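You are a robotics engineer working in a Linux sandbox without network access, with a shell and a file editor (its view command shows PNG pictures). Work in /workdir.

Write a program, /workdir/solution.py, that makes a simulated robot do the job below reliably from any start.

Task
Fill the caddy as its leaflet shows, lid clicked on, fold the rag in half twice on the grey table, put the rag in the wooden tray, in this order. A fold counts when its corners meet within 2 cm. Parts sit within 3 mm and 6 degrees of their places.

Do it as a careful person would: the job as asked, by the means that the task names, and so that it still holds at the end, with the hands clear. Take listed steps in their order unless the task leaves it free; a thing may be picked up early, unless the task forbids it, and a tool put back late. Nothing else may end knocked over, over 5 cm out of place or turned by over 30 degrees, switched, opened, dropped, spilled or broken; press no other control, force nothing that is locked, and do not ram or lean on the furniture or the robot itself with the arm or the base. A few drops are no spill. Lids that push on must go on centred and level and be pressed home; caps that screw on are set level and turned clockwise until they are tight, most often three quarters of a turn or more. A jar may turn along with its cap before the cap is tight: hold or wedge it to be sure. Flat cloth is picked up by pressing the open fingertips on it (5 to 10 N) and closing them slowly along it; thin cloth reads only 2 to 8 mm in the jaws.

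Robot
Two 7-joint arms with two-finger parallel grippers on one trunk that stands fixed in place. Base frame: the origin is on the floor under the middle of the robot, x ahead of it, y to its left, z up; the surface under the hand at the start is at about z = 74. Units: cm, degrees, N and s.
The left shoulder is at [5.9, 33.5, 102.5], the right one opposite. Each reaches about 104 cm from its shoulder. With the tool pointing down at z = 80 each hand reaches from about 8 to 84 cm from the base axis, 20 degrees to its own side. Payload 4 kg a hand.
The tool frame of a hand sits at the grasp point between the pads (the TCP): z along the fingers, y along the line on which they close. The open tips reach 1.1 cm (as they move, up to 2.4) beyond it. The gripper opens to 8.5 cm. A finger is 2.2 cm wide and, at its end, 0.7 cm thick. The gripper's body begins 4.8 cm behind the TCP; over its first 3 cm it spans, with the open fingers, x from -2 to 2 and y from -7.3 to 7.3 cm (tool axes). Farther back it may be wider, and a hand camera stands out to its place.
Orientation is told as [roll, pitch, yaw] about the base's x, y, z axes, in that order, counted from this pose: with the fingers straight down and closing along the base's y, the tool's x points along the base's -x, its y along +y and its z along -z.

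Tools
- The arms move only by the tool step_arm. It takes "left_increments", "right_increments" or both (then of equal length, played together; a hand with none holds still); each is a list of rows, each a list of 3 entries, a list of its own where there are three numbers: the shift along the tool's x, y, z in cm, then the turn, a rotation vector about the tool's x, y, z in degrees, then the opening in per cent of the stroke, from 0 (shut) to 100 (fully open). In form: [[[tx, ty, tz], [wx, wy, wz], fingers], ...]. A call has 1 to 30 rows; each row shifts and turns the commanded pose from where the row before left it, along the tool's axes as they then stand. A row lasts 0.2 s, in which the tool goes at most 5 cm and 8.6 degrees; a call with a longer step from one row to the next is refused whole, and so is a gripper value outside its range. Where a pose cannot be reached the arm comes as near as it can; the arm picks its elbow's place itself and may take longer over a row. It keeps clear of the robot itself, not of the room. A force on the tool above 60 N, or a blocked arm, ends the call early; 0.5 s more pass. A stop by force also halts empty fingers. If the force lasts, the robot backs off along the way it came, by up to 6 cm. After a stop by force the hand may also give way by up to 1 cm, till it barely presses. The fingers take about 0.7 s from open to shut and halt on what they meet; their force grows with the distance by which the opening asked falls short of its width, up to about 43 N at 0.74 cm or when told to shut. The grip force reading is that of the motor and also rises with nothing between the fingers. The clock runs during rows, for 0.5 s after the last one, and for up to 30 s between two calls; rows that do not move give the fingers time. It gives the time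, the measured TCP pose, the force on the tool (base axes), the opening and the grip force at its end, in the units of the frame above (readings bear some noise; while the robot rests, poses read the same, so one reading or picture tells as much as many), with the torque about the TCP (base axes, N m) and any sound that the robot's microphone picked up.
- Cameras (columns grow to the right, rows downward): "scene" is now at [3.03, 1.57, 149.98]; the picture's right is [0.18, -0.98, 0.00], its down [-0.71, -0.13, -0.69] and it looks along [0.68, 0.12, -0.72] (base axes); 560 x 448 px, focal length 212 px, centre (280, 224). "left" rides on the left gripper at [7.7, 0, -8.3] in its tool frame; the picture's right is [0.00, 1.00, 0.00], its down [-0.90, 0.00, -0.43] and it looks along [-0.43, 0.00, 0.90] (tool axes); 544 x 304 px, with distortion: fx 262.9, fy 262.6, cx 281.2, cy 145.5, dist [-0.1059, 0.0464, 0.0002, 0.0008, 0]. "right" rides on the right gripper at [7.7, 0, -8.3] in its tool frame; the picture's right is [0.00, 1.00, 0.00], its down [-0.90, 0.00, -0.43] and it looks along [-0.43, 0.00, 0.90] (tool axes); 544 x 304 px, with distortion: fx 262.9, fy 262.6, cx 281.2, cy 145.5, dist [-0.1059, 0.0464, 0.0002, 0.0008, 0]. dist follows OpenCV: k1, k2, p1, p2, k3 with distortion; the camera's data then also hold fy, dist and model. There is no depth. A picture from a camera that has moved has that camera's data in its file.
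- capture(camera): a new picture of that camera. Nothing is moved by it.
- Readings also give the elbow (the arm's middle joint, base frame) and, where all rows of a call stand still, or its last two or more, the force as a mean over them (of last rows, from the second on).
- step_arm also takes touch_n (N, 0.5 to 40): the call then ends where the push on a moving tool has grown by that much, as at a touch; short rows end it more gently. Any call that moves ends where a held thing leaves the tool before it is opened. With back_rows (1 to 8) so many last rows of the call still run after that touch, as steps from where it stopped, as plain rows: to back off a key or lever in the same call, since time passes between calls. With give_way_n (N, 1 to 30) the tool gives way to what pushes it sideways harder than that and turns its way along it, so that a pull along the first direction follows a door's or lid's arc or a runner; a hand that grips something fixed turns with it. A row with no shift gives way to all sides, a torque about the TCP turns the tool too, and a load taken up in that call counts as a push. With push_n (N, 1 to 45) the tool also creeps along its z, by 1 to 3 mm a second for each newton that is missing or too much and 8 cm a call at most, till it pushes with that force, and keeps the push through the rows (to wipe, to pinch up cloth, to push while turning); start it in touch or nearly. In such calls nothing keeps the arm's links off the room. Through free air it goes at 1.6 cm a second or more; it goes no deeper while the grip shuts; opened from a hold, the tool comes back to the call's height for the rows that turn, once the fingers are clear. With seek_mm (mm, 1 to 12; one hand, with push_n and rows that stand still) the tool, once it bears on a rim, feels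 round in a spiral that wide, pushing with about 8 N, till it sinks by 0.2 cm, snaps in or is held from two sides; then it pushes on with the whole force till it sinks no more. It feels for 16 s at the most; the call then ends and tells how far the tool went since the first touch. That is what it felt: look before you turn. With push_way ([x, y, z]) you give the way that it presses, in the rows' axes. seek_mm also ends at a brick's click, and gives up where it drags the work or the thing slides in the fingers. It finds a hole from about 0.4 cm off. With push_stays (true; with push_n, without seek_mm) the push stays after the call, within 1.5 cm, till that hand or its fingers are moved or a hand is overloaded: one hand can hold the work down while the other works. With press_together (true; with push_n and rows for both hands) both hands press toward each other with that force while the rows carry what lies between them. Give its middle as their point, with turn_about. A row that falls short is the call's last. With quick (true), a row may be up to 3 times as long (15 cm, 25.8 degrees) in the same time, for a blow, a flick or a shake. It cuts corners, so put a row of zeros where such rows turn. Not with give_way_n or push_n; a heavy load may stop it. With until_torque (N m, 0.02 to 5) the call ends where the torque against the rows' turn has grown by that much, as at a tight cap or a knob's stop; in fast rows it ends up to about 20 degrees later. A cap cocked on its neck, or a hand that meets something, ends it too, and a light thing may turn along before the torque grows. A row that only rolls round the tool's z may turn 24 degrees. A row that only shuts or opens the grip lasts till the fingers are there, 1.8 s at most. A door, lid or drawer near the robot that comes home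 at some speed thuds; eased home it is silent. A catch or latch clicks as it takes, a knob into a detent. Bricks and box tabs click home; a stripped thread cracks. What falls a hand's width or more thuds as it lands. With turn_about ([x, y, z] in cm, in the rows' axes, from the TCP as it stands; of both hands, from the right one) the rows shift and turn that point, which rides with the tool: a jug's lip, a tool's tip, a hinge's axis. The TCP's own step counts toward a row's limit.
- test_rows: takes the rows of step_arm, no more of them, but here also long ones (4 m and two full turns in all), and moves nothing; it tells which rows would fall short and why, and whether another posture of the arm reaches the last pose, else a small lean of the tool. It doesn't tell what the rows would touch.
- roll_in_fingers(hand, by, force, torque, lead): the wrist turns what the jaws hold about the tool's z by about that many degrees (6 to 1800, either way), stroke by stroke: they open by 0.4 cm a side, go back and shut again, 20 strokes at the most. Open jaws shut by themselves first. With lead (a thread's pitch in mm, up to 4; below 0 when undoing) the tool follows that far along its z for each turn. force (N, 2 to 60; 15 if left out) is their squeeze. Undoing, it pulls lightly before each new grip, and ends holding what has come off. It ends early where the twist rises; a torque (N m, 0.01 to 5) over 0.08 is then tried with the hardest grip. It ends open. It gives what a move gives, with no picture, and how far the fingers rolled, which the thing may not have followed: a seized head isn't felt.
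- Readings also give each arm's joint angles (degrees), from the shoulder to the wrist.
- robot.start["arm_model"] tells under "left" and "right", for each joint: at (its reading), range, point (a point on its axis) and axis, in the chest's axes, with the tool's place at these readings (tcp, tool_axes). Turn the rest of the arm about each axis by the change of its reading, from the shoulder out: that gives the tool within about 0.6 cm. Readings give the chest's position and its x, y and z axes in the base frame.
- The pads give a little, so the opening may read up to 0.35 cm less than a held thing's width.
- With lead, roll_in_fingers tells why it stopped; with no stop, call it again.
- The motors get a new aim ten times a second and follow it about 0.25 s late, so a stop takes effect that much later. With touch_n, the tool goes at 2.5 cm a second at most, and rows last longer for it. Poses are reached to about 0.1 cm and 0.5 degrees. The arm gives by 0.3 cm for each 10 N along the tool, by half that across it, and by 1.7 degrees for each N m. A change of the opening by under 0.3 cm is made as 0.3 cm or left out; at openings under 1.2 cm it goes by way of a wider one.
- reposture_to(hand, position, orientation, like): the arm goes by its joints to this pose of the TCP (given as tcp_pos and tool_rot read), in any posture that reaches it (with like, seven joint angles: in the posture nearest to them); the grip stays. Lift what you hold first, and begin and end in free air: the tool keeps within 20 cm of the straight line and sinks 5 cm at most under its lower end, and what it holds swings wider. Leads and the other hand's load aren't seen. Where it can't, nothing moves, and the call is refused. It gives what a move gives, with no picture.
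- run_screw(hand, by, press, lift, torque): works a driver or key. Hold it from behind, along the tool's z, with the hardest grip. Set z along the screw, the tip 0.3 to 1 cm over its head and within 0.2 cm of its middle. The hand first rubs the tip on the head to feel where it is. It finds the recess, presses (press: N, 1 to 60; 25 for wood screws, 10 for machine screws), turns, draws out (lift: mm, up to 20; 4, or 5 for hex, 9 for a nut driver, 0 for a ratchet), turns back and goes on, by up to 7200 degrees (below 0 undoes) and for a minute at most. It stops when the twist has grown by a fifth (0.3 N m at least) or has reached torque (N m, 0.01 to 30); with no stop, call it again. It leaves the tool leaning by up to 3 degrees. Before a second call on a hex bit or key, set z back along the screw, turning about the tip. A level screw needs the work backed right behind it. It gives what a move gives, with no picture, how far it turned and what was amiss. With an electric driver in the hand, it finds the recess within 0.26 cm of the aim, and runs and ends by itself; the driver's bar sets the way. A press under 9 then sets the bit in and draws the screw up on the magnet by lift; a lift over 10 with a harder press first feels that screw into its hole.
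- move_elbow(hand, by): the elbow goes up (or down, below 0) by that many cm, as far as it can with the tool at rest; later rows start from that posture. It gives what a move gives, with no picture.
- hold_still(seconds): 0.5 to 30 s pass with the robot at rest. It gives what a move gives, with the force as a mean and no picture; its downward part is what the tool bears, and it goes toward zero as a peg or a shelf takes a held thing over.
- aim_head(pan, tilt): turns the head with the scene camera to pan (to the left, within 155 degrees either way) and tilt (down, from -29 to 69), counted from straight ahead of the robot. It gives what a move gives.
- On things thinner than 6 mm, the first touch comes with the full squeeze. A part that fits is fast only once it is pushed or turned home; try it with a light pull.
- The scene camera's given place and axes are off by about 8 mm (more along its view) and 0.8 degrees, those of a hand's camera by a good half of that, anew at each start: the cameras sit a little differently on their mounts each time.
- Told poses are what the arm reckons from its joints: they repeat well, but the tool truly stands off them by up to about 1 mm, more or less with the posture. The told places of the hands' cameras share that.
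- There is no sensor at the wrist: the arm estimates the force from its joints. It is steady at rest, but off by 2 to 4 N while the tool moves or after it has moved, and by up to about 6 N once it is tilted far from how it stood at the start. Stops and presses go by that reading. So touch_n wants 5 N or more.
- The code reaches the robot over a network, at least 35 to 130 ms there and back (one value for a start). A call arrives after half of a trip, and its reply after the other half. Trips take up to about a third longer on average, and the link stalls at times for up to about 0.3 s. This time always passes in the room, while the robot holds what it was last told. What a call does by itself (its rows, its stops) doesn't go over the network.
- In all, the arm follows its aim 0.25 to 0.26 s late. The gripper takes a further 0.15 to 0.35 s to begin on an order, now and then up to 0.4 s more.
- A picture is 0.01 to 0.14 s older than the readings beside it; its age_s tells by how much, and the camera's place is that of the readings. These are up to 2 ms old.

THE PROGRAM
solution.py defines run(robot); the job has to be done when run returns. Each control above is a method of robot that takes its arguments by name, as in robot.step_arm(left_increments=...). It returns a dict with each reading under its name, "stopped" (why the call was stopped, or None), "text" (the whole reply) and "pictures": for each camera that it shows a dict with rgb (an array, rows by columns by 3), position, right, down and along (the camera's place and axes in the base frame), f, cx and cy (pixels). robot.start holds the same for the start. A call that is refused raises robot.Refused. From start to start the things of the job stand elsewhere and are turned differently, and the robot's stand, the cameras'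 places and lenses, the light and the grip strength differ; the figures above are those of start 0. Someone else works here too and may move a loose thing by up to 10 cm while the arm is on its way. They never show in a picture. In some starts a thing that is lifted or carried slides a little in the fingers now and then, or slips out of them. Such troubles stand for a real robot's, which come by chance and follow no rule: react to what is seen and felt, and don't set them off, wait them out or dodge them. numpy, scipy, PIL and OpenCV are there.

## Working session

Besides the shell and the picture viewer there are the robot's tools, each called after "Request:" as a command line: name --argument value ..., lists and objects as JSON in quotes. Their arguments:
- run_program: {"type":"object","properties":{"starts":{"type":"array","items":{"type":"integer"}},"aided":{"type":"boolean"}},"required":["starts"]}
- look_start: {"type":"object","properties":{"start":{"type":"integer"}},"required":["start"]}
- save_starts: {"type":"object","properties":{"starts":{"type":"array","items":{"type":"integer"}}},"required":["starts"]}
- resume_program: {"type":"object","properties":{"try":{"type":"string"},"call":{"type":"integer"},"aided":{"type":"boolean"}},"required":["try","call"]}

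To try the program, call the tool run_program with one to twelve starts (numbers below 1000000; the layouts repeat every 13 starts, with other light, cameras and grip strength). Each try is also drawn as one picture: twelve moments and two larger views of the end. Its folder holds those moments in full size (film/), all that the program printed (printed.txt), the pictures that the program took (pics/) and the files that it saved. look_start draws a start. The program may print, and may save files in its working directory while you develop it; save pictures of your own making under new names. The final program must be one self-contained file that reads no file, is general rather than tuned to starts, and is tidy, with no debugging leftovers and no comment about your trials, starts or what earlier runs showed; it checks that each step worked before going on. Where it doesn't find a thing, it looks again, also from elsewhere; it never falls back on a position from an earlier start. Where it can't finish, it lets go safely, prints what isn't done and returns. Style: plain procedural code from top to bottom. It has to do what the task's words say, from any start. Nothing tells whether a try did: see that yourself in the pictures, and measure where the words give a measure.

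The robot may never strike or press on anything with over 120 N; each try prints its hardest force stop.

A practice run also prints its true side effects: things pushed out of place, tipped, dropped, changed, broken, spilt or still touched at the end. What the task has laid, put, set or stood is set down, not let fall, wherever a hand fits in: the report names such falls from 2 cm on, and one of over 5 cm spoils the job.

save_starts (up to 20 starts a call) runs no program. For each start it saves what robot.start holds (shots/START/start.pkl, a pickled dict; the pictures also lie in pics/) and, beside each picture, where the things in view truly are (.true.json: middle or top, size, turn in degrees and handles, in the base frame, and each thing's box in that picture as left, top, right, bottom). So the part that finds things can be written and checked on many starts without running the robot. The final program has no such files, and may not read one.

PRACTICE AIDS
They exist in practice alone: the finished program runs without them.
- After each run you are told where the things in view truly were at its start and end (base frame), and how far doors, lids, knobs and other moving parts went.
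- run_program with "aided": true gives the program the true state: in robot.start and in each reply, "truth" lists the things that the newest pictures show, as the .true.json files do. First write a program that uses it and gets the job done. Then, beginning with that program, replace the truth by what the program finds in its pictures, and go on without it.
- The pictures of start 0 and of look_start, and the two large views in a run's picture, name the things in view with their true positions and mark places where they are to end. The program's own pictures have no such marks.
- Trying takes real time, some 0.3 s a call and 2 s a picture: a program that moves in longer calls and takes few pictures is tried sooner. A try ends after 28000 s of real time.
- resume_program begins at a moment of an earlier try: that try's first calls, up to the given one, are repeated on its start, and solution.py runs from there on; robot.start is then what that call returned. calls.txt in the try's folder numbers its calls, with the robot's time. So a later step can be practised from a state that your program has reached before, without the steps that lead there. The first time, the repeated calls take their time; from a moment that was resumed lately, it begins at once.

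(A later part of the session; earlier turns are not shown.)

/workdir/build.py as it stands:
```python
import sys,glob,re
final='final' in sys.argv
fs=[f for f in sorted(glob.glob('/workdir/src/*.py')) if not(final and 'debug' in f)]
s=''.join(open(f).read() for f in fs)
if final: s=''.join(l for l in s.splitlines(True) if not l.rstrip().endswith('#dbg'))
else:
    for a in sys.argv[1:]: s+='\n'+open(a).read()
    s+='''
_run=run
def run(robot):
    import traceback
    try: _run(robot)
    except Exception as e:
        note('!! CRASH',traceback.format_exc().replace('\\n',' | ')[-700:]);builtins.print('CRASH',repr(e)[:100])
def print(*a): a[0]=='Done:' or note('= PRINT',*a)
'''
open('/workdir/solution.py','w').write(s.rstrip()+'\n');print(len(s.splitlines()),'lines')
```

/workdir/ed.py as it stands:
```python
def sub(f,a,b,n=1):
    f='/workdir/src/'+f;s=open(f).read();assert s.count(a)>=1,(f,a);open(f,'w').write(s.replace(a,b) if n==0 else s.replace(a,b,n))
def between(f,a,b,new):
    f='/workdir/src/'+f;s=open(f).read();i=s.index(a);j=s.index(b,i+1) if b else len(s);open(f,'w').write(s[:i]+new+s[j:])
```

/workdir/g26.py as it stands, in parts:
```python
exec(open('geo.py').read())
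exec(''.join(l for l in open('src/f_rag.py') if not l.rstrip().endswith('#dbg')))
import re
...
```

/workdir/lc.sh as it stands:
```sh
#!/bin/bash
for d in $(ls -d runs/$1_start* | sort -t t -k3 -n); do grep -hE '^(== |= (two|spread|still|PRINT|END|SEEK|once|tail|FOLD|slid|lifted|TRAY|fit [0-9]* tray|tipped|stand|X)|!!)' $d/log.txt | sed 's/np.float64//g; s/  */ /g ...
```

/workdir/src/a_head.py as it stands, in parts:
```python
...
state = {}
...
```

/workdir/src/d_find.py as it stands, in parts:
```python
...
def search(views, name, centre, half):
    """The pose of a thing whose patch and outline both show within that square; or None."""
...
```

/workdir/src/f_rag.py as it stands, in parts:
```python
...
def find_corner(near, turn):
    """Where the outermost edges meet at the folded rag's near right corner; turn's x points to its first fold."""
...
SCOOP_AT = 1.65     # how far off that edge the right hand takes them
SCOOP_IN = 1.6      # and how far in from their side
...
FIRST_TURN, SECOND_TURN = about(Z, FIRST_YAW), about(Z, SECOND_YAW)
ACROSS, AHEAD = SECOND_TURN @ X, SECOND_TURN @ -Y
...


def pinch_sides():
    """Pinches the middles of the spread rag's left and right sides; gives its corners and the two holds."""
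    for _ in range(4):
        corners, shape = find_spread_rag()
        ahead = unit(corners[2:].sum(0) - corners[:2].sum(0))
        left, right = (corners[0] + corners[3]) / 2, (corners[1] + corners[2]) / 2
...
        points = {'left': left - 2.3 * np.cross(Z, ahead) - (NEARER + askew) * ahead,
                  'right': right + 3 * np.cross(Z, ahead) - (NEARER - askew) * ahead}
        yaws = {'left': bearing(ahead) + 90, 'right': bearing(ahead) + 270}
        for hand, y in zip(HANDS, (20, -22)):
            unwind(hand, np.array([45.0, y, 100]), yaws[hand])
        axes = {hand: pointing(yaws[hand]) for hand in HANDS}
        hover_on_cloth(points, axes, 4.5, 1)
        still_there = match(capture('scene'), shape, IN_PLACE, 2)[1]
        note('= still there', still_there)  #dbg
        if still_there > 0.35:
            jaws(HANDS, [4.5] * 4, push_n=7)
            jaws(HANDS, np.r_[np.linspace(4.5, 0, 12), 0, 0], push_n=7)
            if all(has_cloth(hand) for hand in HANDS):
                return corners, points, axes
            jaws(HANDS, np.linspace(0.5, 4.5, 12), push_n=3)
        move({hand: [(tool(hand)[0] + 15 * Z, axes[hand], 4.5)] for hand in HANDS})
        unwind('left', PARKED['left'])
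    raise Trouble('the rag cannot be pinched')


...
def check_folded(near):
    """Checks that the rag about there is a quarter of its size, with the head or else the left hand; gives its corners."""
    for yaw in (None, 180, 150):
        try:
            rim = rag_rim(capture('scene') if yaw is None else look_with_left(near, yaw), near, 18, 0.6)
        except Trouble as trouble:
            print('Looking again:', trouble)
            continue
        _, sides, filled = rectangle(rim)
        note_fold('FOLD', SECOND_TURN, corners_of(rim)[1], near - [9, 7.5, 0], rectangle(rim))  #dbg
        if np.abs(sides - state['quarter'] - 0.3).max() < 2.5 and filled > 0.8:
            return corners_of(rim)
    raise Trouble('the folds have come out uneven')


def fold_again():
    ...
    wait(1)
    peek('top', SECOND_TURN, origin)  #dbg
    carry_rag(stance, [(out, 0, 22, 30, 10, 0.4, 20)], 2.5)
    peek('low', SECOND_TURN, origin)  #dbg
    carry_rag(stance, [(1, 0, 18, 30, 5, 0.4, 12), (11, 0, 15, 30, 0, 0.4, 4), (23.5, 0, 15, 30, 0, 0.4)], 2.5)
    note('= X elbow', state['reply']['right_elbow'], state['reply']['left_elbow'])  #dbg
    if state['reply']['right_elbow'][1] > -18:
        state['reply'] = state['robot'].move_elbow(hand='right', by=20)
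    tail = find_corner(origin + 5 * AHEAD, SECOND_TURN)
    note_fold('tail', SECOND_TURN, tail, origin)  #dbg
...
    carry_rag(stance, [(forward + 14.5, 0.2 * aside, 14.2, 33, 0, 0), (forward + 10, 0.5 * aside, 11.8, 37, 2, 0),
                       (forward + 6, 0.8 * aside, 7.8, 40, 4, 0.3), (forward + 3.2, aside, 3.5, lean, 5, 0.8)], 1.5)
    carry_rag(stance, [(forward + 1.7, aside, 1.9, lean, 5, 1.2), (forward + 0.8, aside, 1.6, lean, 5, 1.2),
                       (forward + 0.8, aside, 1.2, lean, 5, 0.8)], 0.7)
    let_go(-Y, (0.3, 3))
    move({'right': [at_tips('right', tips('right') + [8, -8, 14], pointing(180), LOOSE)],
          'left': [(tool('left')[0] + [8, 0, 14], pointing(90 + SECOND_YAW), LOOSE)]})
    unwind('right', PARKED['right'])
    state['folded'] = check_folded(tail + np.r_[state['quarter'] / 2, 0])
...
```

```bash
cd /workdir && cat > g35.py <<'E'
import glob,re,sys,numpy as np
np.set_printoptions(precision=2,suppress=True,linewidth=200)
f=lambda s:np.array(s.split(),float)
D=[]
for d in sorted(sum([glob.glob(f'runs/{r}_start*') for r in sys.argv[1:]],[])):
    log=open(d+'/log.txt').read();g={}
    for tag in('once','tail','FOLD','TRAY'):
        m=re.search(r"= "+tag+r" .*",log)
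        if m: g[tag]={k:f(v) for k,v in re.findall(r"(seen|true|03|12|top) \[(.*?)\]",m[0])}
    if len(g)<4 or abs(g['once']['12'][1])>1.2: continue
    D.append(g)
print(len(D))
for ax in(0,1):
  for tgt in('FOLD','TRAY'):
    y=np.array([g[tgt]['top'][ax] for g in D]);A=np.array([[g['once']['seen'][ax],g['tail']['seen'][ax],1] for g in D])
    for cols in([2],[0,2],[1,2],[0,1,2]):
        c=np.linalg.lstsq(A[:,cols],y,rcond=None)[0];r=y-A[:,cols]@c;print(ax,tgt,cols,c,'sd %.2f min %.2f max %.2f'%(r.std(),r.min(),r.max()))
E
python3 g35.py 042 043 049
```

```text
25
0 FOLD [2] [-0.06] sd 0.28 min -0.74 max 0.46
0 FOLD [0, 2] [0.51 0.17] sd 0.25 min -0.51 max 0.54
0 FOLD [1, 2] [ 0.27 -1.19] sd 0.25 min -0.51 max 0.61
0 FOLD [0, 1, 2] [ 0.47  0.26 -0.92] sd 0.22 min -0.32 max 0.62
0 TRAY [2] [-0.1] sd 0.38 min -1.10 max 0.60
0 TRAY [0, 2] [0.55 0.15] sd 0.35 min -0.85 max 0.69
0 TRAY [1, 2] [ 0.42 -1.82] sd 0.31 min -0.71 max 0.54
0 TRAY [0, 1, 2] [ 0.49  0.4  -1.53] sd 0.29 min -0.55 max 0.54
1 FOLD [2] [0.12] sd 0.20 min -0.32 max 0.38
1 FOLD [0, 2] [0.02 0.12] sd 0.20 min -0.32 max 0.38
1 FOLD [1, 2] [-0.1   0.13] sd 0.19 min -0.31 max 0.42
1 FOLD [0, 1, 2] [ 0.03 -0.1   0.12] sd 0.19 min -0.30 max 0.41
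1 TRAY [2] [-0.03] sd 0.26 min -0.37 max 0.63
1 TRAY [0, 2] [ 0.01 -0.03] sd 0.26 min -0.37 max 0.63
1 TRAY [1, 2] [-0.08 -0.02] sd 0.25 min -0.36 max 0.62
1 TRAY [0, 1, 2] [ 0.02 -0.08 -0.03] sd 0.25 min -0.36 max 0.63
```

```bash
cd /workdir && python3 - <<'E'
from ed import *
sub('f_rag.py',"NEARER = 0.45                       # how much nearer than its middle the rag is pinched, for its halves to hang even\n",
"NEARER = 0.2                        # how much nearer than its seen middle the rag is pinched, for its halves to hang even\n"
"TAIL_AT = 4.2                       # how far from the table's edge the doubled rag's tail is drawn\n")
sub('f_rag.py',"""        left, right = (corners[0] + corners[3]) / 2, (corners[1] + corners[2]) / 2
        askew = 0.34 * (left - right) @ ahead
        points = {'left': left - 2.3 * np.cross(Z, ahead) - (NEARER + askew) * ahead,
                  'right': right + 3 * np.cross(Z, ahead) - (NEARER - askew) * ahead}
""","""        points = {'left': (corners[0] + corners[3]) / 2 - 2.3 * np.cross(Z, ahead) - NEARER * ahead,
                  'right': (corners[1] + corners[2]) / 2 + 3 * np.cross(Z, ahead) - NEARER * ahead}
""")
sub('f_rag.py',"""    forward, aside = 0.65 * (tail - origin) @ AHEAD + 1.85, 0.85 * (tail - origin) @ ACROSS + SCOOP_IN + 1.25
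""","""    beyond_jaws = state['edge'] - SCOOP_AT - state['corner'][0]
    forward = TAIL_AT + 0.7 * ((tail - origin) @ AHEAD - TAIL_AT) + 0.45 * beyond_jaws - 0.4
    aside = 0.85 * (tail - origin) @ ACROSS + SCOOP_IN + 1.25
""")
sub('f_rag.py',"find_corner(origin + 5 * AHEAD, SECOND_TURN)","find_corner(origin + TAIL_AT * AHEAD, SECOND_TURN)")
sub('f_rag.py',"state['quarter'] - 0.3).max() < 2.5","state['quarter'] - 0.3).max() < 1.5")
E
python3 build.py && python3 mock2.py 0 2>&1 | tail -3
```

```text
1523 lines
!! GAVE UP the rag does not lie folded in the tray
= PRINT Stopped: the rag does not lie folded in the tray. Not done: putting the rag in the tray
mock ok 0 208.0 ['jar', 'lid', 'damper', 'brush']
```

Request:
run_program --starts '[208,218,219,220,221,222,223,224,225,226]' --aided true

```text
start 208: the program ran to its end; ended at 351 s after 181 calls; force stops 0; side effects: none; picture: runs/051_start208/film.png
truly, at the start (base frame, cm): paste caddy middle [49.2, -24.7, 75.4], turned -88.0 degrees; paste jar middle [71.3, -11.2, 77.0], turned 64.0 degrees; sponge damper middle [70.8, -19.3, 75.7], turned -79.0 degrees; round brush middle [60.2, -26.8, 75.9], turned -76.0 degrees; jar lid middle [80.4, -25.3, 74.7], turned -108.0 degrees; rag middle [59.5, 10.2, 74.1], its own corners [[44.0, 29.0, 74.1], [44.1, -7.2, 74.1], [74.1, -8.0, 74.1], [74.0, 28.2, 74.3]], 100% lying open; grey table top [70.3, 11.0, 74.0], turned -90.0 degrees; wooden tray top [59.3, 46.5, 74.5], turned -90.0 degrees; brush rest middle [59.7, -25.4, 74.9], turned -76.0 degrees; wooden tray middle [59.3, 46.5, 75.5], turned -90.0 degrees
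truly, at the end (base frame, cm): paste caddy middle [49.2, -24.6, 75.4], turned -88.0 degrees; paste jar middle [51.2, -19.5, 78.0], turned -88.0 degrees; sponge damper middle [51.4, -29.6, 76.7], turned -109.0 degrees; round brush middle [45.9, -24.7, 76.6], turned -89.0 degrees; jar lid middle [51.2, -19.5, 80.8], turned -98.0 degrees; rag middle [59.2, 45.5, 75.0], its own corners [[50.2, 38.8, 75.1], [50.5, 38.8, 74.6], [49.6, 39.1, 74.7], [51.0, 38.9, 74.9]], 26% lying open; grey table top [70.3, 11.0, 74.0], turned -90.0 degrees; wooden tray top [59.3, 46.5, 74.5], turned -90.0 degrees; brush rest middle [59.8, -25.4, 74.9], turned -76.0 degrees
truly, parts that move: light switch rocker turns from -7 (shut) to 7 (open) degrees: 7 at the start, 7 to 7 on the way, 7 at the end

start 218: the program ran to its end; ended at 346 s after 182 calls; force stops 0; side effects: none; picture: runs/051_start218/film.png
truly, at the start (base frame, cm): paste caddy middle [40.3, -34.6, 75.4], turned -56.0 degrees; paste jar middle [64.2, -27.8, 77.0], turned -100.0 degrees; sponge damper middle [69.5, -37.4, 75.7], turned -107.0 degrees; round brush middle [54.0, -28.5, 75.9], turned -90.0 degrees; jar lid middle [59.9, -37.3, 74.7], turned -167.0 degrees; rag middle [48.5, 6.7, 74.1], its own corners [[32.5, 25.1, 74.1], [33.6, -11.1, 74.1], [63.6, -11.1, 74.1], [62.5, 25.1, 74.3]], 100% lying open; grey table top [60.3, 6.0, 74.0], turned -90.0 degrees; wooden tray top [49.3, 41.5, 74.5], turned -90.0 degrees; leaflet middle [77.8, 0.9, 87.3], turned -91.0 degrees; brush rest middle [53.8, -27.0, 74.9], turned -90.0 degrees; wooden tray middle [49.3, 41.5, 75.5], turned -90.0 degrees
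truly, at the end (base frame, cm): paste caddy middle [40.4, -34.6, 75.4], turned -56.0 degrees; paste jar middle [39.3, -29.2, 78.0], turned -55.0 degrees; sponge damper middle [44.9, -37.6, 76.7], turned -118.0 degrees; round brush middle [37.6, -36.5, 76.6], turned -56.0 degrees; jar lid middle [39.3, -29.2, 80.8], turned -158.0 degrees; rag middle [48.9, 41.5, 75.2], its own corners [[39.5, 35.1, 75.0], [40.2, 35.1, 74.6], [39.5, 35.5, 74.7], [40.2, 35.4, 74.9]], 25% lying open; grey table top [60.3, 6.0, 74.0], turned -90.0 degrees; wooden tray top [49.3, 41.5, 74.5], turned -90.0 degrees; brush rest middle [53.8, -27.0, 74.9], turned -90.0 degrees; wooden tray middle [49.3, 41.5, 75.5], turned -90.0 degrees

start 219: the program ran to its end; ended at 366 s after 182 calls; force stops 0; side effects: none; picture: runs/051_start219/film.png
truly, at the start (base frame, cm): paste caddy middle [36.8, -35.0, 75.4], turned 83.0 degrees; paste jar middle [55.7, -26.0, 77.0], turned 168.0 degrees; sponge damper middle [61.2, -40.3, 75.7], turned -16.0 degrees; round brush middle [51.5, -38.7, 75.9], turned -89.0 degrees; jar lid middle [64.6, -29.1, 74.7], turned -86.0 degrees; rag middle [45.3, -2.2, 74.1], its own corners [[29.1, 16.0, 74.1], [30.6, -20.2, 74.1], [60.6, -19.8, 74.1], [59.1, 16.3, 74.3]], 100% lying open; grey table top [55.3, -4.0, 74.0], turned -90.0 degrees; wooden tray top [44.3, 31.5, 74.5], turned -90.0 degrees; brush rest middle [51.3, -37.2, 74.9], turned -89.0 degrees; leaflet middle [72.6, 8.0, 87.3], turned -89.0 degrees; wooden tray middle [44.3, 31.5, 75.5], turned -90.0 degrees
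truly, at the end (base frame, cm): paste caddy middle [36.8, -35.0, 75.4], turned 83.0 degrees; paste jar middle [34.3, -39.8, 78.0], turned 82.0 degrees; sponge damper middle [35.5, -29.8, 76.7], turned 33.0 degrees; round brush middle [40.2, -35.4, 76.6], turned 83.0 degrees; jar lid middle [34.3, -39.8, 80.8], turned 4.0 degrees; rag middle [43.7, 31.7, 75.1], its own corners [[34.6, 24.7, 74.9], [35.9, 24.6, 74.6], [34.8, 25.0, 74.6], [34.9, 25.4, 74.8]], 25% lying open; grey table top [55.3, -4.0, 74.0], turned -90.0 degrees; wooden tray top [44.3, 31.5, 74.5], turned -90.0 degrees; wooden tray middle [44.3, 31.5, 75.5], turned -90.0 degrees; brush rest middle [51.3, -37.2, 74.9], turned -89.0 degrees
truly, parts that move: light switch rocker turns from -7 (shut) to 7 (open) degrees: 7 at the start, 7 to 7 on the way, 7 at the end

start 220: the program ran to its end; ended at 536 s after 277 calls; force stops 0; side effects: none; picture: runs/051_start220/film.png
truly, at the start (base frame, cm): paste caddy middle [45.8, -38.8, 75.4], turned -86.0 degrees; paste jar middle [48.4, -21.0, 77.0], turned 62.0 degrees; sponge damper middle [70.3, -26.4, 75.7], turned 23.0 degrees; round brush middle [59.5, -31.5, 75.9], turned -124.0 degrees; jar lid middle [83.8, -26.3, 74.7], turned 64.0 degrees; rag middle [55.8, 4.6, 74.1], its own corners [[40.7, 23.7, 74.1], [40.0, -12.5, 74.1], [70.0, -13.9, 74.1], [70.7, 22.3, 74.3]], 100% lying open; grey table top [65.3, 1.0, 74.0], turned -90.0 degrees; wooden tray top [54.3, 36.5, 74.5], turned -90.0 degrees; brush rest middle [60.2, -30.2, 74.9], turned -124.0 degrees; wooden tray middle [54.3, 36.5, 75.5], turned -90.0 degrees
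truly, at the end (base frame, cm): paste caddy middle [45.5, -39.2, 75.4], turned -90.0 degrees; paste jar middle [47.5, -34.2, 78.0], turned -89.0 degrees; sponge damper middle [47.5, -44.1, 76.7], turned 112.0 degrees; round brush middle [42.1, -39.1, 76.6], turned -90.0 degrees; jar lid middle [47.5, -34.2, 80.8], turned -149.0 degrees; rag middle [53.6, 37.1, 75.0], its own corners [[44.8, 29.9, 75.0], [45.1, 30.1, 74.6], [44.3, 30.5, 74.7], [45.6, 30.4, 74.9]], 27% lying open; grey table top [65.3, 1.0, 74.0], turned -90.0 degrees; wooden tray top [54.3, 36.5, 74.5], turned -90.0 degrees; brush rest middle [60.2, -30.2, 74.9], turned -124.0 degrees; wooden tray middle [54.3, 36.5, 75.5], turned -90.0 degrees

start 221: the program ran to its end; ended at 356 s after 182 calls; force stops 0; side effects: none; picture: runs/051_start221/film.png
truly, at the start (base frame, cm): paste caddy middle [49.2, -24.7, 75.4], turned -88.0 degrees; paste jar middle [71.3, -11.2, 77.0], turned 64.0 degrees; sponge damper middle [70.8, -19.3, 75.7], turned -79.0 degrees; round brush middle [60.2, -26.9, 75.9], turned -76.0 degrees; jar lid middle [80.4, -25.3, 74.7], turned -108.0 degrees; rag middle [59.5, 10.2, 74.1], its own corners [[44.0, 29.0, 74.1], [44.1, -7.2, 74.1], [74.1, -8.0, 74.1], [74.0, 28.2, 74.3]], 100% lying open; grey table top [70.3, 11.0, 74.0], turned -90.0 degrees; wooden tray top [59.3, 46.5, 74.5], turned -90.0 degrees; brush rest middle [59.7, -25.4, 74.9], turned -76.0 degrees; wooden tray middle [59.3, 46.5, 75.5], turned -90.0 degrees; leaflet middle [88.9, 11.3, 87.3], turned -91.0 degrees
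truly, at the end (base frame, cm): paste caddy middle [49.3, -24.5, 75.4], turned -88.0 degrees; paste jar middle [51.2, -19.4, 78.0], turned -86.0 degrees; sponge damper middle [51.4, -29.4, 76.7], turned -19.0 degrees; round brush middle [46.0, -24.5, 76.6], turned -88.0 degrees; jar lid middle [51.2, -19.4, 80.8], turned -98.0 degrees; rag middle [59.0, 46.3, 75.0], its own corners [[50.2, 39.2, 75.0], [50.2, 39.8, 74.6], [49.6, 40.2, 74.7], [50.5, 40.1, 74.9]], 26% lying open; grey table top [70.3, 11.0, 74.0], turned -90.0 degrees; wooden tray top [59.3, 46.5, 74.5], turned -90.0 degrees; brush rest middle [59.7, -25.4, 74.9], turned -76.0 degrees
truly, parts that move: light switch rocker turns from -7 (shut) to 7 (open) degrees: 7 at the start, 7 to 7 on the way, 7 at the end

start 222: the program ran to its end; ended at 386 s after 203 calls; force stops 0; side effects: none; picture: runs/051_start222/film.png
truly, at the start (base frame, cm): paste caddy middle [46.6, -33.9, 75.4], turned 108.0 degrees; paste jar middle [66.6, -29.0, 77.0], turned 3.0 degrees; sponge damper middle [69.1, -40.0, 75.7], turned -18.0 degrees; round brush middle [59.5, -38.6, 75.9], turned -86.0 degrees; jar lid middle [70.6, -48.4, 74.7], turned 173.0 degrees; rag middle [56.9, -2.7, 74.1], its own corners [[40.3, 15.1, 74.1], [42.6, -21.0, 74.1], [72.6, -20.0, 74.1], [70.3, 16.2, 74.3]], 100% lying open; grey table top [65.3, -4.0, 74.0], turned -90.0 degrees; wooden tray top [54.3, 31.5, 74.5], turned -90.0 degrees; brush rest middle [59.2, -37.1, 74.9], turned -86.0 degrees
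truly, at the end (base frame, cm): paste caddy middle [46.7, -33.9, 75.4], turned 108.0 degrees; paste jar middle [46.4, -39.2, 78.0], turned 110.0 degrees; sponge damper middle [43.3, -29.8, 76.7], turned -39.0 degrees; round brush middle [50.0, -32.9, 76.6], turned 108.0 degrees; jar lid middle [46.4, -39.2, 80.8], turned -166.0 degrees; rag middle [54.1, 31.7, 75.2], its own corners [[45.4, 24.9, 75.0], [45.9, 24.7, 74.6], [45.0, 25.0, 74.7], [46.1, 25.4, 74.9]], 25% lying open; grey table top [65.3, -4.0, 74.0], turned -90.0 degrees; wooden tray top [54.3, 31.5, 74.5], turned -90.0 degrees; brush rest middle [59.3, -37.1, 74.9], turned -86.0 degrees; wooden tray middle [54.3, 31.5, 75.5], turned -90.0 degrees
truly, parts that move: light switch rocker turns from -7 (shut) to 7 (open) degrees: 7 at the start, 7 to 7 on the way, 7 at the end

start 223: the program ran to its end; ended at 483 s after 246 calls; force stops 0; side effects: none; picture: runs/051_start223/film.png
truly, at the start (base frame, cm): paste caddy middle [48.2, -24.2, 75.4], turned -96.0 degrees; paste jar middle [66.5, -21.1, 77.0], turned 37.0 degrees; sponge damper middle [75.7, -18.0, 75.7], turned 22.0 degrees; round brush middle [59.0, -21.1, 75.9], turned -84.0 degrees; jar lid middle [76.2, -33.6, 74.7], turned 78.0 degrees; rag middle [54.5, 4.2, 74.1], its own corners [[40.5, 24.2, 74.1], [37.7, -12.0, 74.1], [67.6, -15.1, 74.1], [70.4, 21.0, 74.3]], 100% lying open; grey table top [65.3, 6.0, 74.0], turned -90.0 degrees; wooden tray top [54.3, 41.5, 74.5], turned -90.0 degrees; brush rest middle [58.6, -19.6, 74.9], turned -84.0 degrees; leaflet middle [84.1, 16.4, 87.3], turned -86.0 degrees; wooden tray middle [54.3, 41.5, 75.5], turned -90.0 degrees
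truly, at the end (base frame, cm): paste caddy middle [48.2, -24.1, 75.4], turned -96.0 degrees; paste jar middle [50.8, -19.3, 78.0], turned -95.0 degrees; sponge damper middle [49.7, -29.3, 76.7], turned 22.0 degrees; round brush middle [44.9, -23.8, 76.6], turned -96.0 degrees; jar lid middle [50.8, -19.3, 80.8], turned 99.0 degrees; rag middle [54.3, 42.1, 75.0], its own corners [[45.8, 34.7, 75.1], [45.8, 35.0, 74.6], [45.0, 35.3, 74.7], [46.3, 35.5, 74.9]], 27% lying open; grey table top [65.3, 6.0, 74.0], turned -90.0 degrees; wooden tray top [54.3, 41.5, 74.5], turned -90.0 degrees; brush rest middle [58.6, -19.6, 74.9], turned -84.0 degrees; wooden tray middle [54.3, 41.5, 75.5], turned -90.0 degrees

start 224: the program ran to its end; ended at 368 s after 181 calls; force stops 0; side effects: none; picture: runs/051_start224/film.png
truly, at the start (base frame, cm): paste caddy middle [45.9, -30.1, 75.4], turned -63.0 degrees; paste jar middle [67.7, -31.6, 77.0], turned 69.0 degrees; sponge damper middle [80.6, -36.9, 75.7], turned -163.0 degrees; round brush middle [60.0, -30.7, 75.9], turned -80.0 degrees; jar lid middle [69.1, -44.3, 74.7], turned 120.0 degrees; rag middle [56.0, 3.4, 74.1], its own corners [[40.9, 22.5, 74.1], [40.2, -13.7, 74.1], [70.2, -15.1, 74.1], [70.9, 21.1, 74.3]], 100% lying open; grey table top [65.3, 1.0, 74.0], turned -90.0 degrees; wooden tray top [54.3, 36.5, 74.5], turned -90.0 degrees; brush rest middle [59.6, -29.3, 74.9], turned -80.0 degrees; wooden tray middle [54.3, 36.5, 75.5], turned -90.0 degrees
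truly, at the end (base frame, cm): paste caddy middle [45.9, -30.1, 75.4], turned -63.0 degrees; paste jar middle [45.5, -24.7, 78.0], turned -65.0 degrees; sponge damper middle [50.0, -33.6, 76.7], turned 167.0 degrees; round brush middle [42.9, -31.5, 76.6], turned -63.0 degrees; jar lid middle [45.5, -24.7, 80.8], turned 139.0 degrees; rag middle [54.1, 37.3, 75.0], its own corners [[45.4, 30.6, 75.1], [45.7, 30.4, 74.6], [45.0, 30.2, 74.8], [46.0, 31.0, 74.9]], 26% lying open; grey table top [65.3, 1.0, 74.0], turned -90.0 degrees; wooden tray top [54.3, 36.5, 74.5], turned -90.0 degrees; brush rest middle [59.7, -29.3, 74.9], turned -80.0 degrees; wooden tray middle [54.3, 36.5, 75.5], turned -90.0 degrees

start 225: the program ran to its end; ended at 352 s after 179 calls; force stops 0; side effects: none; picture: runs/051_start225/film.png
truly, at the start (base frame, cm): paste caddy middle [37.7, -38.2, 75.4], turned 91.0 degrees; paste jar middle [52.9, -26.2, 77.0], turned 166.0 degrees; sponge damper middle [58.3, -37.6, 75.7], turned -145.0 degrees; round brush middle [50.0, -41.5, 75.9], turned -89.0 degrees; jar lid middle [68.3, -46.8, 74.7], turned -25.0 degrees; rag middle [51.4, -1.0, 74.1], its own corners [[34.8, 16.9, 74.1], [37.0, -19.3, 74.1], [67.1, -18.3, 74.1], [64.8, 17.8, 74.3]], 100% lying open; grey table top [60.3, -4.0, 74.0], turned -90.0 degrees; wooden tray top [49.3, 31.5, 74.5], turned -90.0 degrees; brush rest middle [49.8, -40.0, 74.9], turned -89.0 degrees; leaflet middle [78.1, 3.1, 87.3], turned -92.0 degrees
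truly, at the end (base frame, cm): paste caddy middle [37.7, -38.2, 75.4], turned 91.0 degrees; paste jar middle [35.9, -43.3, 78.0], turned 89.0 degrees; sponge damper middle [35.6, -33.3, 76.7], turned 174.0 degrees; round brush middle [41.0, -37.9, 76.6], turned 91.0 degrees; jar lid middle [35.9, -43.3, 80.8], turned -35.0 degrees; rag middle [48.8, 32.1, 75.3], its own corners [[39.7, 25.3, 75.0], [41.1, 24.8, 74.6], [40.0, 25.4, 74.7], [40.7, 25.5, 74.9]], 25% lying open; grey table top [60.3, -4.0, 74.0], turned -90.0 degrees; wooden tray top [49.3, 31.5, 74.5], turned -90.0 degrees; brush rest middle [49.9, -39.9, 74.9], turned -89.0 degrees; wooden tray middle [49.3, 31.5, 75.5], turned -90.0 degrees
truly, parts that move: light switch rocker turns from -7 (shut) to 7 (open) degrees: 7 at the start, 7 to 7 on the way, 7 at the end

start 226: the program ran to its end; ended at 418 s after 211 calls; force stops 0; side effects: none; picture: runs/051_start226/film.png
truly, at the start (base frame, cm): paste caddy middle [40.8, -48.3, 75.4], turned -2.0 degrees; paste jar middle [63.2, -32.7, 77.0], turned -65.0 degrees; sponge damper middle [71.5, -43.1, 75.7], turned 75.0 degrees; round brush middle [56.2, -37.5, 75.9], turned -87.0 degrees; jar lid middle [55.1, -50.5, 74.7], turned -12.0 degrees; rag middle [49.8, -7.5, 74.1], its own corners [[31.1, 8.1, 74.1], [37.8, -27.5, 74.1], [67.5, -22.7, 74.1], [60.8, 12.9, 74.3]], 100% lying open; grey table top [60.3, -4.0, 74.0], turned -90.0 degrees; wooden tray top [49.3, 31.5, 74.5], turned -90.0 degrees; brush rest middle [56.0, -36.0, 74.9], turned -87.0 degrees; leaflet middle [78.2, 7.6, 87.3], turned -88.0 degrees
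truly, at the end (base frame, cm): paste caddy middle [40.9, -48.4, 75.4], turned -2.0 degrees; paste jar middle [36.1, -46.2, 78.0], turned -3.0 degrees; sponge damper middle [46.0, -46.6, 76.7], turned 65.0 degrees; round brush middle [40.9, -51.8, 76.6], turned -2.0 degrees; jar lid middle [36.1, -46.2, 80.8], turned -62.0 degrees; rag middle [49.2, 31.3, 75.2], its own corners [[40.1, 24.3, 75.0], [40.5, 25.2, 74.6], [39.8, 25.6, 74.7], [40.9, 24.8, 74.9]], 25% lying open; grey table top [60.3, -4.0, 74.0], turned -90.0 degrees; wooden tray top [49.3, 31.5, 74.5], turned -90.0 degrees; brush rest middle [56.0, -36.0, 74.9], turned -87.0 degrees; wooden tray middle [49.3, 31.5, 75.5], turned -90.0 degrees
truly, parts that move: light switch rocker turns from -7 (shut) to 7 (open) degrees: 7 at the start, 7 to 7 on the way, 7 at the end
```

```bash
cd /workdir && ./lc.sh 051 190 | grep -E '==|PRINT|END|FOLD|TRAY|!!|SEEK|tipped|stand' | sed 's/ h [0-9.].*//; s/ w [0-9.]* [0-9.]*//'; for s in 220 223; do grep -E '^=|^!!' runs/051_start$s/log.txt | cut -c1-130 | sed -n '1,/END/p' | grep -vE 'fit [0-9]* (caddy|jar label)'; done
```

```text
== start 208
= END jar [-0.03 0.18 -0. ] 0.0 lid [-5.03 2.18 1. ] damper [0.07 0.02 -0. ] brush [-0.02 0.1 -0. ] -1.0
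= FOLD seen [-0. 0.9] true [0.2 0.5] 03 [-1. -0.] 12 [0.8 -0.6] top [0.4 0.2] MAX 1.4
= TRAY true [-8.7 -8.3] 03 [-0.8 -0.1] 12 [0.9 -0.3] top [0.6 -0.1] MAX 1.4
== start 218
= END jar [-0.09 0.11 -0. ] 1.0 lid [-5.09 2.11 1. ] damper [0. 0.05 -0. ] brush [0.01 0.02 -0. ] 0.0
!! t=219.8 {'push_n': 7} | l [47.37 22.48 76.59] [-0.3 -0.1 90.1] F[0.1 -0.5 1.1] w0.4 J[14 40 0 110 0 30 76] | r [48.45 -7.8 76.55] [0.4 0.1 -89.7] F[0.3 0.5 1.9] w0.32 J[29 45 -2 97 3 38 5
= FOLD seen [-0.3 0.7] true [-0. 0.5] 03 [-0.7 -0.3] 12 [0.8 -0.3] top [-0.2 0.2] MAX 1.0
= TRAY true [-10.2 -6.7] 03 [-0.7 -0.3] 12 [0.7 -0.4] top [0. -0.] MAX 0.8
== start 219
= END jar [-0.07 -0.1 -0. ] -1.0 lid [-5.07 1.9 1. ] damper [0. -0.08 -0. ] brush [0.02 -0.02 -0. ] 0.0
= FOLD seen [0. 0.7] true [-0.1 0.5] 03 [-0.4 -0.6] 12 [1. -0.5] top [-0.3 0.4] MAX 1.2
= TRAY true [-9.1 -6.7] 03 [-0.3 -0.7] 12 [1.1 -0.4] top [-0.6 0.2] MAX 1.3
== start 220
= PRINT Trying again: the jaws missed the jar
!! t=119.9 | r [42.66 -23.13 83.56] [-0.1 0.2 -66.8] F[0.5 -1.7 0.6] w3.51 J[0 29 -19 116 15 38 84] stopped in row 6 (right hand): the held thing left the tool; the commanded pose is now the
= PRINT Trying again: stopped in row 6 (right hand): the held thing left the tool; the commanded pose is now the measured one
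= SEEK jar [-0.15 -0.57 0.03] None
= END jar [0. 0. -0.] 1.0 lid [-5. 2. 1.] damper [-0.1 -0. -0. ] brush [-0.1 0. -0. ] 0.0
= FOLD seen [-0.2 0.7] true [0.3 0.3] 03 [-0.9 -0.2] 12 [0.8 -0.5] top [0.3 0.1] MAX 1.2
= TRAY true [-9. -6.9] 03 [-0.8 -0.5] 12 [0.8 -0.4] top [0.5 -0.1] MAX 1.3
== start 221
= END jar [-0.03 0.08 -0. ] 2.0 lid [-5.03 2.08 1. ] damper [-0.03 -0.07 -0. ] brush [-0.12 0.1 -0. ] 0.0
= FOLD seen [-0. 0.6] true [0.1 0.6] 03 [-0.7 -0.7] 12 [0.7 -0.5] top [0.1 -0.1] MAX 1.0
= TRAY true [-9.7 -7.1] 03 [-0.3 -0.9] 12 [0.6 -0.4] top [0.5 -0.3] MAX 1.2
== start 222
= PRINT Trying again: the jaws missed the lid
= END jar [0.05 -0.08 -0. ] 2.0 lid [-4.95 1.92 1. ] damper [-0.05 -0.03 -0. ] brush [-0.07 -0.05 -0. ] 0.0
= FOLD seen [-0. 0.5] true [0.4 0.1] 03 [-0.9 -0.1] 12 [0.9 -0.5] top [0.7 0.3] MAX 1.7
= TRAY true [-8.1 -6.8] 03 [-0.7 -0.5] 12 [0.9 -0.3] top [0.3 0.3] MAX 1.2
== start 223
!! t=72.8 | r [64.54 -21.54 87.94] [-0.1 -0.2 74.9] F[1.9 1.5 -0.5] w3.51 J[31 52 45 68 -36 74 -94] stopped in row 7 (right hand): the held thing left the tool; the commanded pose is now the
= PRINT Trying again: stopped in row 7 (right hand): the held thing left the tool; the commanded pose is now the measured one
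!! t=130.8 | r [64.05 -21.76 83.57] [0.1 0.1 69.3] F[1.3 0.0 0.2] w3.51 J[20 50 17 71 -15 62 -112] stopped in row 5 (right hand): the held thing left the tool; the commanded pose is now the 
= PRINT Trying again: stopped in row 5 (right hand): the held thing left the tool; the commanded pose is now the measured one
= END jar [-0.05 0.08 -0. ] 1.0 lid [-5.05 2.08 1. ] damper [0.01 0.04 -0. ] brush [0.05 0.09 -0. ] 0.0
= FOLD seen [-0.3 0.7] true [0.5 0.3] 03 [-0.6 -0.4] 12 [0.8 -0.3] top [0.5 0.2] MAX 1.2
= TRAY true [-8.7 -6.5] 03 [-0.5 -0.8] 12 [0.8 -0.3] top [0.7 -0. ] MAX 1.3
== start 224
= END jar [0.01 0.1 -0. ] -2.0 lid [-4.99 2.1 1. ] damper [-0.02 0.06 -0. ] brush [-0.11 0.09 -0. ] 0.0
= FOLD seen [-0.1 0.3] true [0.3 0.1] 03 [-0.6 -0.4] 12 [0.7 0.2] top [0.3 0.7] MAX 1.4
= TRAY true [-8.5 -5.8] 03 [-0.6 -0.4] 12 [0.7 0.2] top [0.3 0.5] MAX 1.3
== start 225
= END jar [-0.07 -0.11 -0. ] -2.0 lid [-5.07 1.89 1. ] damper [-0.06 0.01 -0. ] brush [0.24 0.1 -0. ] 0.0
= FOLD seen [-0.2 1. ] true [0.5 0.4] 03 [-1. -0.1] 12 [1. -0.7] top [0.1 0.3] MAX 1.3
= TRAY true [-8.4 -6.9] 03 [-1. -0.2] 12 [1.1 -0.6] top [-0.4 0.3] MAX 1.5
== start 226
= PRINT Trying again: the fingers met something beside the jar
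= END jar [0.13 0.03 -0. ] -1.0 lid [-4.87 2.03 1. ] damper [0.03 -0.02 -0. ] brush [0.12 0. -0. ] 0.0
= FOLD seen [-0.3 0.4] true [-0.1 0.6] 03 [-0.8 -0.4] 12 [0.9 -0.7] top [-0. -0.5] MAX 1.1
= TRAY true [-9.2 -7. ] 03 [-0.8 -0.5] 12 [0.7 -0.4] top [0.4 -0.8] MAX 1.4
== start 220
= calib [-0.35 -0.09 -0.44  0.07  0.37 -0.  ] [0.98 0.99 0.96 0.9  0.93]
= fit 6 jar search 0.89 err [-0.05  0.01  0.  ] -62.0
= fit 6 lid search 0.75 err [-0.09 -0.08  0.  ] -64.0
= fit 6 damper search 0.86 err [-0.13  0.08  0.  ] -23.0
= fit 6 brush search 0.79 err [-0.02  0.01 -0.05] 0.2
= fit 8 jar yaw 25.98 err [0.05 0.02 0.  ] 1.0
= plan jar [  3.27 323.     0.   173.89]
= fit 9 jar  0.98 err [0.01 0.11 0.  ] 1.0
= PRINT Trying again: the jaws missed the jar
= fit 13 jar search 0.94 err [-0.03  0.06  0.  ] -60.0
= fit 15 jar yaw 28.58 err [ 0.06 -0.02  0.  ] 0.0
= plan jar [  3.28 320.     0.   173.88]
= fit 16 jar  0.98 err [0.07 0.06 0.  ] 0.0
!!  t=119.9  | r [42.66 -23.13 83.56] [-0.1 0.2 -66.8] F[0.5 -1.7 0.6] w3.51 J[0 29 -19 116 15 38 84] stopped in row 6 (right hand
= PRINT Trying again: stopped in row 6 (right hand): the held thing left the tool; the commanded pose is now the measured one
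= fit 20 jar search 0.95 err [-0.08  0.05  0.  ] -54.0
= fit 22 jar yaw 31.83 err [0.09 0.02 0.  ] -1.0
= plan jar [  3.29 313.     0.   173.94]
= fit 23 jar  0.98 err [0.06 0.1  0.  ] -1.0
= fit 24 jar held 0.88 err [-0.09  0.01  0.07] -1.1 slip [-0.01  0.   -0.38]
= touch jar [0.06 0.03 1.6 ] [-0.6, 1.4, 0.2] False
= touch jar [0.08 0.02 1.6 ] [-0.2, 1.7, 0.7] False
= touch jar [0.01 0.02 1.55] [-1.0, 0.2, 0.3] False
= fit 25 jar held 0.90 err [-0.1   0.03  0.08] -1.1 slip [ 0.15 -0.03 -0.07]
= SEEK jar [-0.15 -0.57  0.03] None
= fit 26 jar  0.98 err [ 0.02 -0.01  0.  ] -1.1
= fit 28 jar yaw 52.83 err [-0.02 -0.    0.  ] 0.0
= check jar [-0.14 -0.04  0.  ] 5.0
= fit 30 jar yaw 21.08 err [0.01 0.02 0.  ] 0.0
= plan jar [  3.58 185.     0.   179.96]
= fit 31 jar  0.98 err [ 0.01 -0.02  0.  ] 0.0
= fit 32 jar held 0.86 err [-0.05 -0.01  0.12] -0.0 slip [ 0.06 -0.01 -0.02]
= touch jar [-0.07 -0.1   0.12] [2.2, 0.2, 1.4] False
= fit 33 jar  0.98 err [0. 0. 0.] 0.3
= fit 35 jar yaw 52.96 err [ 0. -0.  0.] 0.0
= check jar [-0.06 -0.08  0.  ] -0.3
= plan lid [  2.07  40.   -20.   180.  ]
= fit 36 lid  0.94 err [-0.01  0.08  0.  ] -64.0
= fit 37 lid held 0.80 err [ 0.19 -0.06  0.13] 60.0 slip [-0.07  0.02  0.22]
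= fit 37 jar  0.96 err [ 0.04 -0.    0.  ] 0.0
= touch lid [0.05 0.02 0.31] [0.1, 1.3, 2.2] False
= press 25 [ 0.13 -0.04 -0.05] True
= fit 38 lid  0.98 err [-0.09 -0.08  0.  ] 59.0
= check lid [-0.13  0.07  0.  ] 0.0
= plan damper [  3.19  50.     0.   140.  ]
= fit 39 damper  0.98 err [-0.    0.12  0.  ] -23.0
= fit 40 damper held 0.90 err [0.04 0.   0.18] 158.3 slip [ 0.04 -0.    0.04]
= touch damper [0.04 0.06 0.17] [-0.7, -0.4, 0.0] True
= fit 41 damper  0.98 err [-0.01 -0.08  0.  ] 158.1
= check damper [-0.01  0.08  0.  ] -0.0
= plan brush [  2.37 236.18   0.   270.16]
= fit 42 brush  0.85 err [ 0.03 -0.   -0.05] 0.1
= fit 43 brush held 0.70 err [0.13 0.1  0.12] 0.2 slip [-0.01 -0.07  0.12]
= touch brush [-0.    0.02  0.09] [1.0, 1.6, 0.3] True
= fit 44 brush  0.86 err [0.07 0.08 0.  ] 0.6
= check brush [0.01 0.03 0.  ] 0.4
= END jar [ 0.  0. -0.] 1.0 lid [-5.  2.  1.] damper [-0.1 -0.  -0. ] brush [-0.1  0.  -0. ] 0.0
== start 223
= calib [ 0.31  0.33  0.65  0.63  0.88 -0.02] [0.97 0.96 0.95 0.99 0.99]
= fit 6 jar search 0.83 err [ 0.01 -0.13  0.  ] -37.0
= fit 6 lid search 0.69 err [ 0.04 -0.06  0.  ] -78.0
= fit 6 damper search 0.90 err [-0.02 -0.03  0.  ] -22.0
= fit 6 brush search 0.61 err [-0.04  0.02 -0.05] 0.2
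= fit 8 jar yaw 39.01 err [-0.03  0.12  0.  ] -1.0
= plan jar [  3.    46.     0.   273.88]
= fit 9 jar  0.98 err [-0.06  0.04  0.  ] -1.0
!!  t=72.8  | r [64.54 -21.54 87.94] [-0.1 -0.2 74.9] F[1.9 1.5 -0.5] w3.51 J[31 52 45 68 -36 74 -94] stopped in row 7 (right hand
= PRINT Trying again: stopped in row 7 (right hand): the held thing left the tool; the commanded pose is now the measured one
= fit 13 jar search 0.96 err [-0.01  0.02  0.  ] -47.0
= fit 15 jar yaw 31.58 err [ 0.02 -0.01  0.  ] -1.0
= plan jar [  2.67  46.     0.   263.9 ]
= fit 16 jar  0.98 err [0.02 0.04 0.  ] -1.0
!!  t=130.8  | r [64.05 -21.76 83.57] [0.1 0.1 69.3] F[1.3 0.0 0.2] w3.51 J[20 50 17 71 -15 62 -112] stopped in row 5 (right hand)
= PRINT Trying again: stopped in row 5 (right hand): the held thing left the tool; the commanded pose is now the measured one
= fit 20 jar search 0.95 err [-0.05  0.09  0.  ] -55.0
= fit 22 jar yaw 27.00 err [ 0.1  -0.03  0.  ] -1.0
= plan jar [  2.69  44.     0.   253.9 ]
= fit 23 jar  0.96 err [-0.01  0.09  0.  ] -1.0
= fit 24 jar held 0.91 err [ 0.01 -0.01  0.13] -0.1 slip [-0.09 -0.06 -0.01]
= touch jar [ 0.02 -0.05  0.12] [-0.3, 1.0, -0.4] False
= fit 25 jar  0.98 err [ 0.06 -0.04  0.  ] -1.0
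= fit 27 jar yaw 63.01 err [-0.03  0.06  0.  ] 0.0
= check jar [ 0.01 -0.02  0.  ] 1.1
= plan lid [  3.19 180.     8.   200.  ]
= fit 28 lid  0.98 err [-0.1  -0.07  0.  ] -78.0
= fit 29 lid held 0.93 err [ 0.02 -0.05  0.15] 167.0 slip [-0.06 -0.01 -0.03]
= fit 29 jar  0.96 err [ 0.06 -0.09  0.  ] 0.0
= touch lid [0.03 0.   0.28] [0.3, -0.2, 1.8] False
= press 25 [-0.01 -0.08 -0.06] True
= fit 30 lid  0.98 err [-0.1  -0.05  0.  ] 166.0
= check lid [-0.03  0.01  0.  ] 0.0
= plan damper [ -1.15 200.     8.   200.  ]
= fit 31 damper  0.98 err [-0.03 -0.02  0.  ] -22.0
= fit 32 damper held 0.98 err [-0.06 -0.1   0.01] -118.1 slip [0.01 0.03 0.02]
= touch damper [0.05 0.   0.03] [1.7, 0.7, 1.2] True
= fit 33 damper  0.98 err [ 0.03 -0.06  0.  ] -118.3
= check damper [0.07 0.03 0.  ] -0.0
= plan brush [  1.   276.24   8.   263.74]
= fit 34 brush  0.87 err [ 0.04 -0.08 -0.05] 0.1
= fit 35 brush held 0.78 err [ 0.07 -0.06  0.19] -0.3 slip [-0.03 -0.07 -0.4 ]
= touch brush [-0.04 -0.01  0.21] [0.5, -0.7, 0.5] True
= fit 36 brush  0.86 err [ 0.   -0.06  0.  ] -0.5
= check brush [ 0.01 -0.08  0.  ] -0.2
= END jar [-0.05  0.08 -0.  ] 1.0 lid [-5.05  2.08  1.  ] damper [ 0.01  0.04 -0.  ] brush [ 0.05  0.09 -0.  ] 0.0
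```

```bash
cd /workdir && grep -B9 -A16 'missed the jar' runs/051_start220/log.txt | cut -c1-200; echo; grep -B7 -A22 'met something' runs/051_start226/log.txt | cut -c1-230
```

```text
= fit 8 jar label 0.98 err [0.1 0.1 0. ] -62.0
= fit 8 jar yaw 25.98 err [0.05 0.02 0.  ] 1.0
= plan jar [  3.27 323.     0.   173.89]
  t=58.8  | r [48.43 -20.86 91.4] [0.0 -0.3 -36.8] F[0.7 -0.6 1.0] w7.53 J[7 26 -12 99 7 55 121]  
  picture 9 hover_over
= fit 9 jar  0.98 err [0.01 0.11 0.  ] 1.0
  t=61.0  | r [48.46 -20.94 83.55] [0.2 0.1 -36.9] F[0.8 0.0 0.1] w7.53 J[8 34 -12 104 9 43 119]  
  t=63.4 {'touch_n': 8} | r [48.42 -20.93 79.39] [0.3 0.0 -36.9] F[0.3 0.8 0.7] w7.53 J[9 38 -10 106 10 36 119]  
  t=66.0  | r [48.41 -20.93 79.39] [0.3 0.1 -36.9] F[0.2 0.9 0.6] w3.51 J[9 38 -10 106 10 36 119]  
= PRINT Trying again: the jaws missed the jar
  t=68.0  | r [48.41 -20.93 79.39] [0.3 0.1 -36.9] F[0.3 0.8 0.7] w5.52 J[9 38 -10 106 10 36 119]  
  t=69.7  | r [48.41 -20.94 86.47] [0.3 0.0 -36.9] F[0.8 1.2 0.1] w5.52 J[7 31 -12 103 8 47 120]  
  t=73.9  | r [40.12 -41.89 108.18] [0.1 -0.4 179.7] F[0.3 1.6 -1.0] w5.52 J[3 6 20 94 -2 81 17]  
  t=77.1  | r [43.5 -38.33 104.37] [-0.2 10.1 172.7] F[2.2 0.3 0.3] w5.52 J[-9 4 0 104 0 62 2]  
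  picture 10 find_caddy_again
= fit 10 caddy  0.99 err [-0.05 -0.1   0.  ] -0.1
  t=82.8  | r [43.7 -16.28 98.5] [-0.1 -15.1 -43.4] F[0.8 1.4 0.7] w5.52 J[10 18 -32 102 28 64 83]  
  picture 11 recover
  t=88.3  | r [54.88 -19.05 98.53] [0.0 -15.0 -163.7] F[-0.7 1.2 -0.7] w5.52 J[14 42 -5 58 3 95 -1]  
  picture 12 recover
  t=93.8  | r [46.87 -27.43 98.59] [0.2 -14.8 76.1] F[2.3 2.0 0.0] w5.52 J[12 16 19 102 -22 63 -87]  
  picture 13 recover
= fit 13 jar search 0.94 err [-0.03  0.06  0.  ] -60.0
  t=97.2  | r [43.04 -24.72 89.03] [-0.3 -28.1 93.9] F[3.3 -1.6 -1.4] w5.52 J[-2 26 10 115 -40 55 -47]  
  picture 14 read_label
= fit 14 jar label 0.98 err [-0.06  0.09  0.  ] -60.0

  t=63.7  | r [63.11 -32.17 91.47] [-1.7 2.5 65.4] F[-1.2 -0.1 2.4] w7.52 J[30 51 60 72 -41 78 -88]  
  t=65.1  | r [63.31 -32.89 91.39] [0.1 0.4 36.0] F[-2.0 -1.1 4.1] w7.52 J[28 53 63 71 -46 82 -114]  
  picture 9 hover_over
= fit 9 jar  0.98 err [ 0.03 -0.11  0.  ] 1.0
  t=67.3  | r [63.26 -32.76 83.55] [-0.1 0.1 36.2] F[-0.3 -1.3 3.6] w7.52 J[29 58 61 77 -51 73 -110]  
  t=69.6 {'touch_n': 8} | r [63.29 -32.85 81.38] [-0.2 -0.4 35.6] F[0.3 -1.4 5.9] w7.56 J[28 60 59 78 -52 70 -109] stopped in row 8 (right hand): the force on the tool changed by as much as was asked; the commanded pose now lies o
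  t=70.9 {'touch_n': 8} | r [63.44 -32.95 81.08] [-0.8 -0.1 36.0] F[-0.2 -2.2 5.2] w7.6 J[28 60 59 78 -52 70 -109] stopped in row 4 (right hand): the force on the tool changed by as much as was asked; the commanded pose now lies o
= PRINT Trying again: the fingers met something beside the jar
  t=72.7  | r [63.47 -32.95 81.06] [-0.8 -0.2 36.0] F[-0.4 -2.3 3.4] w8.53 J[28 60 59 78 -52 70 -109]  
  t=74.3  | r [63.45 -32.9 88.11] [-0.9 -0.2 36.0] F[0.6 -1.2 1.2] w8.53 J[29 55 62 74 -47 76 -113]  
  t=78.5  | r [40.0 -42.12 108.09] [-0.2 0.2 -180.0] F[1.3 0.8 1.3] w8.53 J[22 6 42 95 -4 80 21]  
  t=82.8  | r [38.6 -47.57 104.29] [0.2 10.2 156.8] F[-1.1 -0.8 0.4] w8.48 J[-19 0 6 108 0 62 1]  
  picture 10 find_caddy_again
= fit 10 caddy  0.99 err [0.05 0.11 0.  ] -0.0
  t=88.4  | r [59.87 -26.98 98.6] [-0.2 -14.9 -59.0] F[-0.9 -2.5 2.3] w8.53 J[0 34 -25 77 30 72 91]  
  picture 11 recover
  t=93.8  | r [66.04 -32.84 99.34] [-0.2 -5.0 -179.5] F[-1.1 -1.6 1.4] w8.48 J[-1 48 -2 43 1 94 0]  
  picture 12 recover
  t=99.0  | r [60.02 -38.58 98.54] [-0.1 -15.0 60.4] F[0.8 1.6 2.0] w8.48 J[-3 32 19 78 -26 71 -92]  
  picture 13 recover
= fit 13 jar search 0.93 err [ 0.1  -0.13  0.  ] 60.0
  t=101.8  | r [63.85 -42.14 89.0] [0.0 -28.1 70.0] F[-2.4 1.2 1.2] w8.48 J[-18 46 10 74 -38 69 -68]  
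  picture 14 read_label
= fit 14 jar label 0.98 err [ 0.1  -0.07  0.  ] 60.0
  t=109.7  | r [63.52 -30.36 94.42] [6.8 -24.0 -94.3] F[-1.3 -1.9 2.8] w8.48 J[10 42 -10 70 33 74 58]  
  t=110.7  | r [63.51 -29.58 94.78] [-0.4 -27.9 -79.3] F[-1.5 -2.6 1.1] w8.53 J[12 43 -12 68 36 78 69]  
  picture 15 read_label
= fit 15 jar label 0.98 err [-0.16  0.04  0.  ] 60.0
= fit 15 jar yaw 35.87 err [-0.16  0.04  0.  ] 1.0
= plan jar [  3.41 121.     0.   177.97]
```

```bash
cd /workdir && python3 - <<'E'
from ed import *
sub('f_rag.py',"0.45 * beyond_jaws - 0.4","0.45 * beyond_jaws - 0.55")
E
cat x8.py; python3 build.py x8.py
```

```text
def run(robot):
    r=pickle.load(open('/workdir/runs/043_start86/snap_40_find_caddy_again.pkl','rb'))[1];r0=pickle.load(open('/workdir/runs/043_start86/snap_07_look.pkl' if 0 else sorted(__import__('glob').glob('/workdir/runs/043_start86/snap_07*'))[0],'rb'))
    state.update(robot=robot, reply=robot.start, opening={'left':STROKE,'right':6}, tint={}, pose=r['pose'], fix=r['fix'], seated=['jar'], taken=None, snapped=False, middle=np.array([56.3,2.5,74]),home=r0[1]['pose'])
    develop(r0[0],'right');note('== start')
    try:
        find_caddy_again();recover('lid')
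    except Trouble as t: note('!! GAVE UP',t)
1531 lines
```

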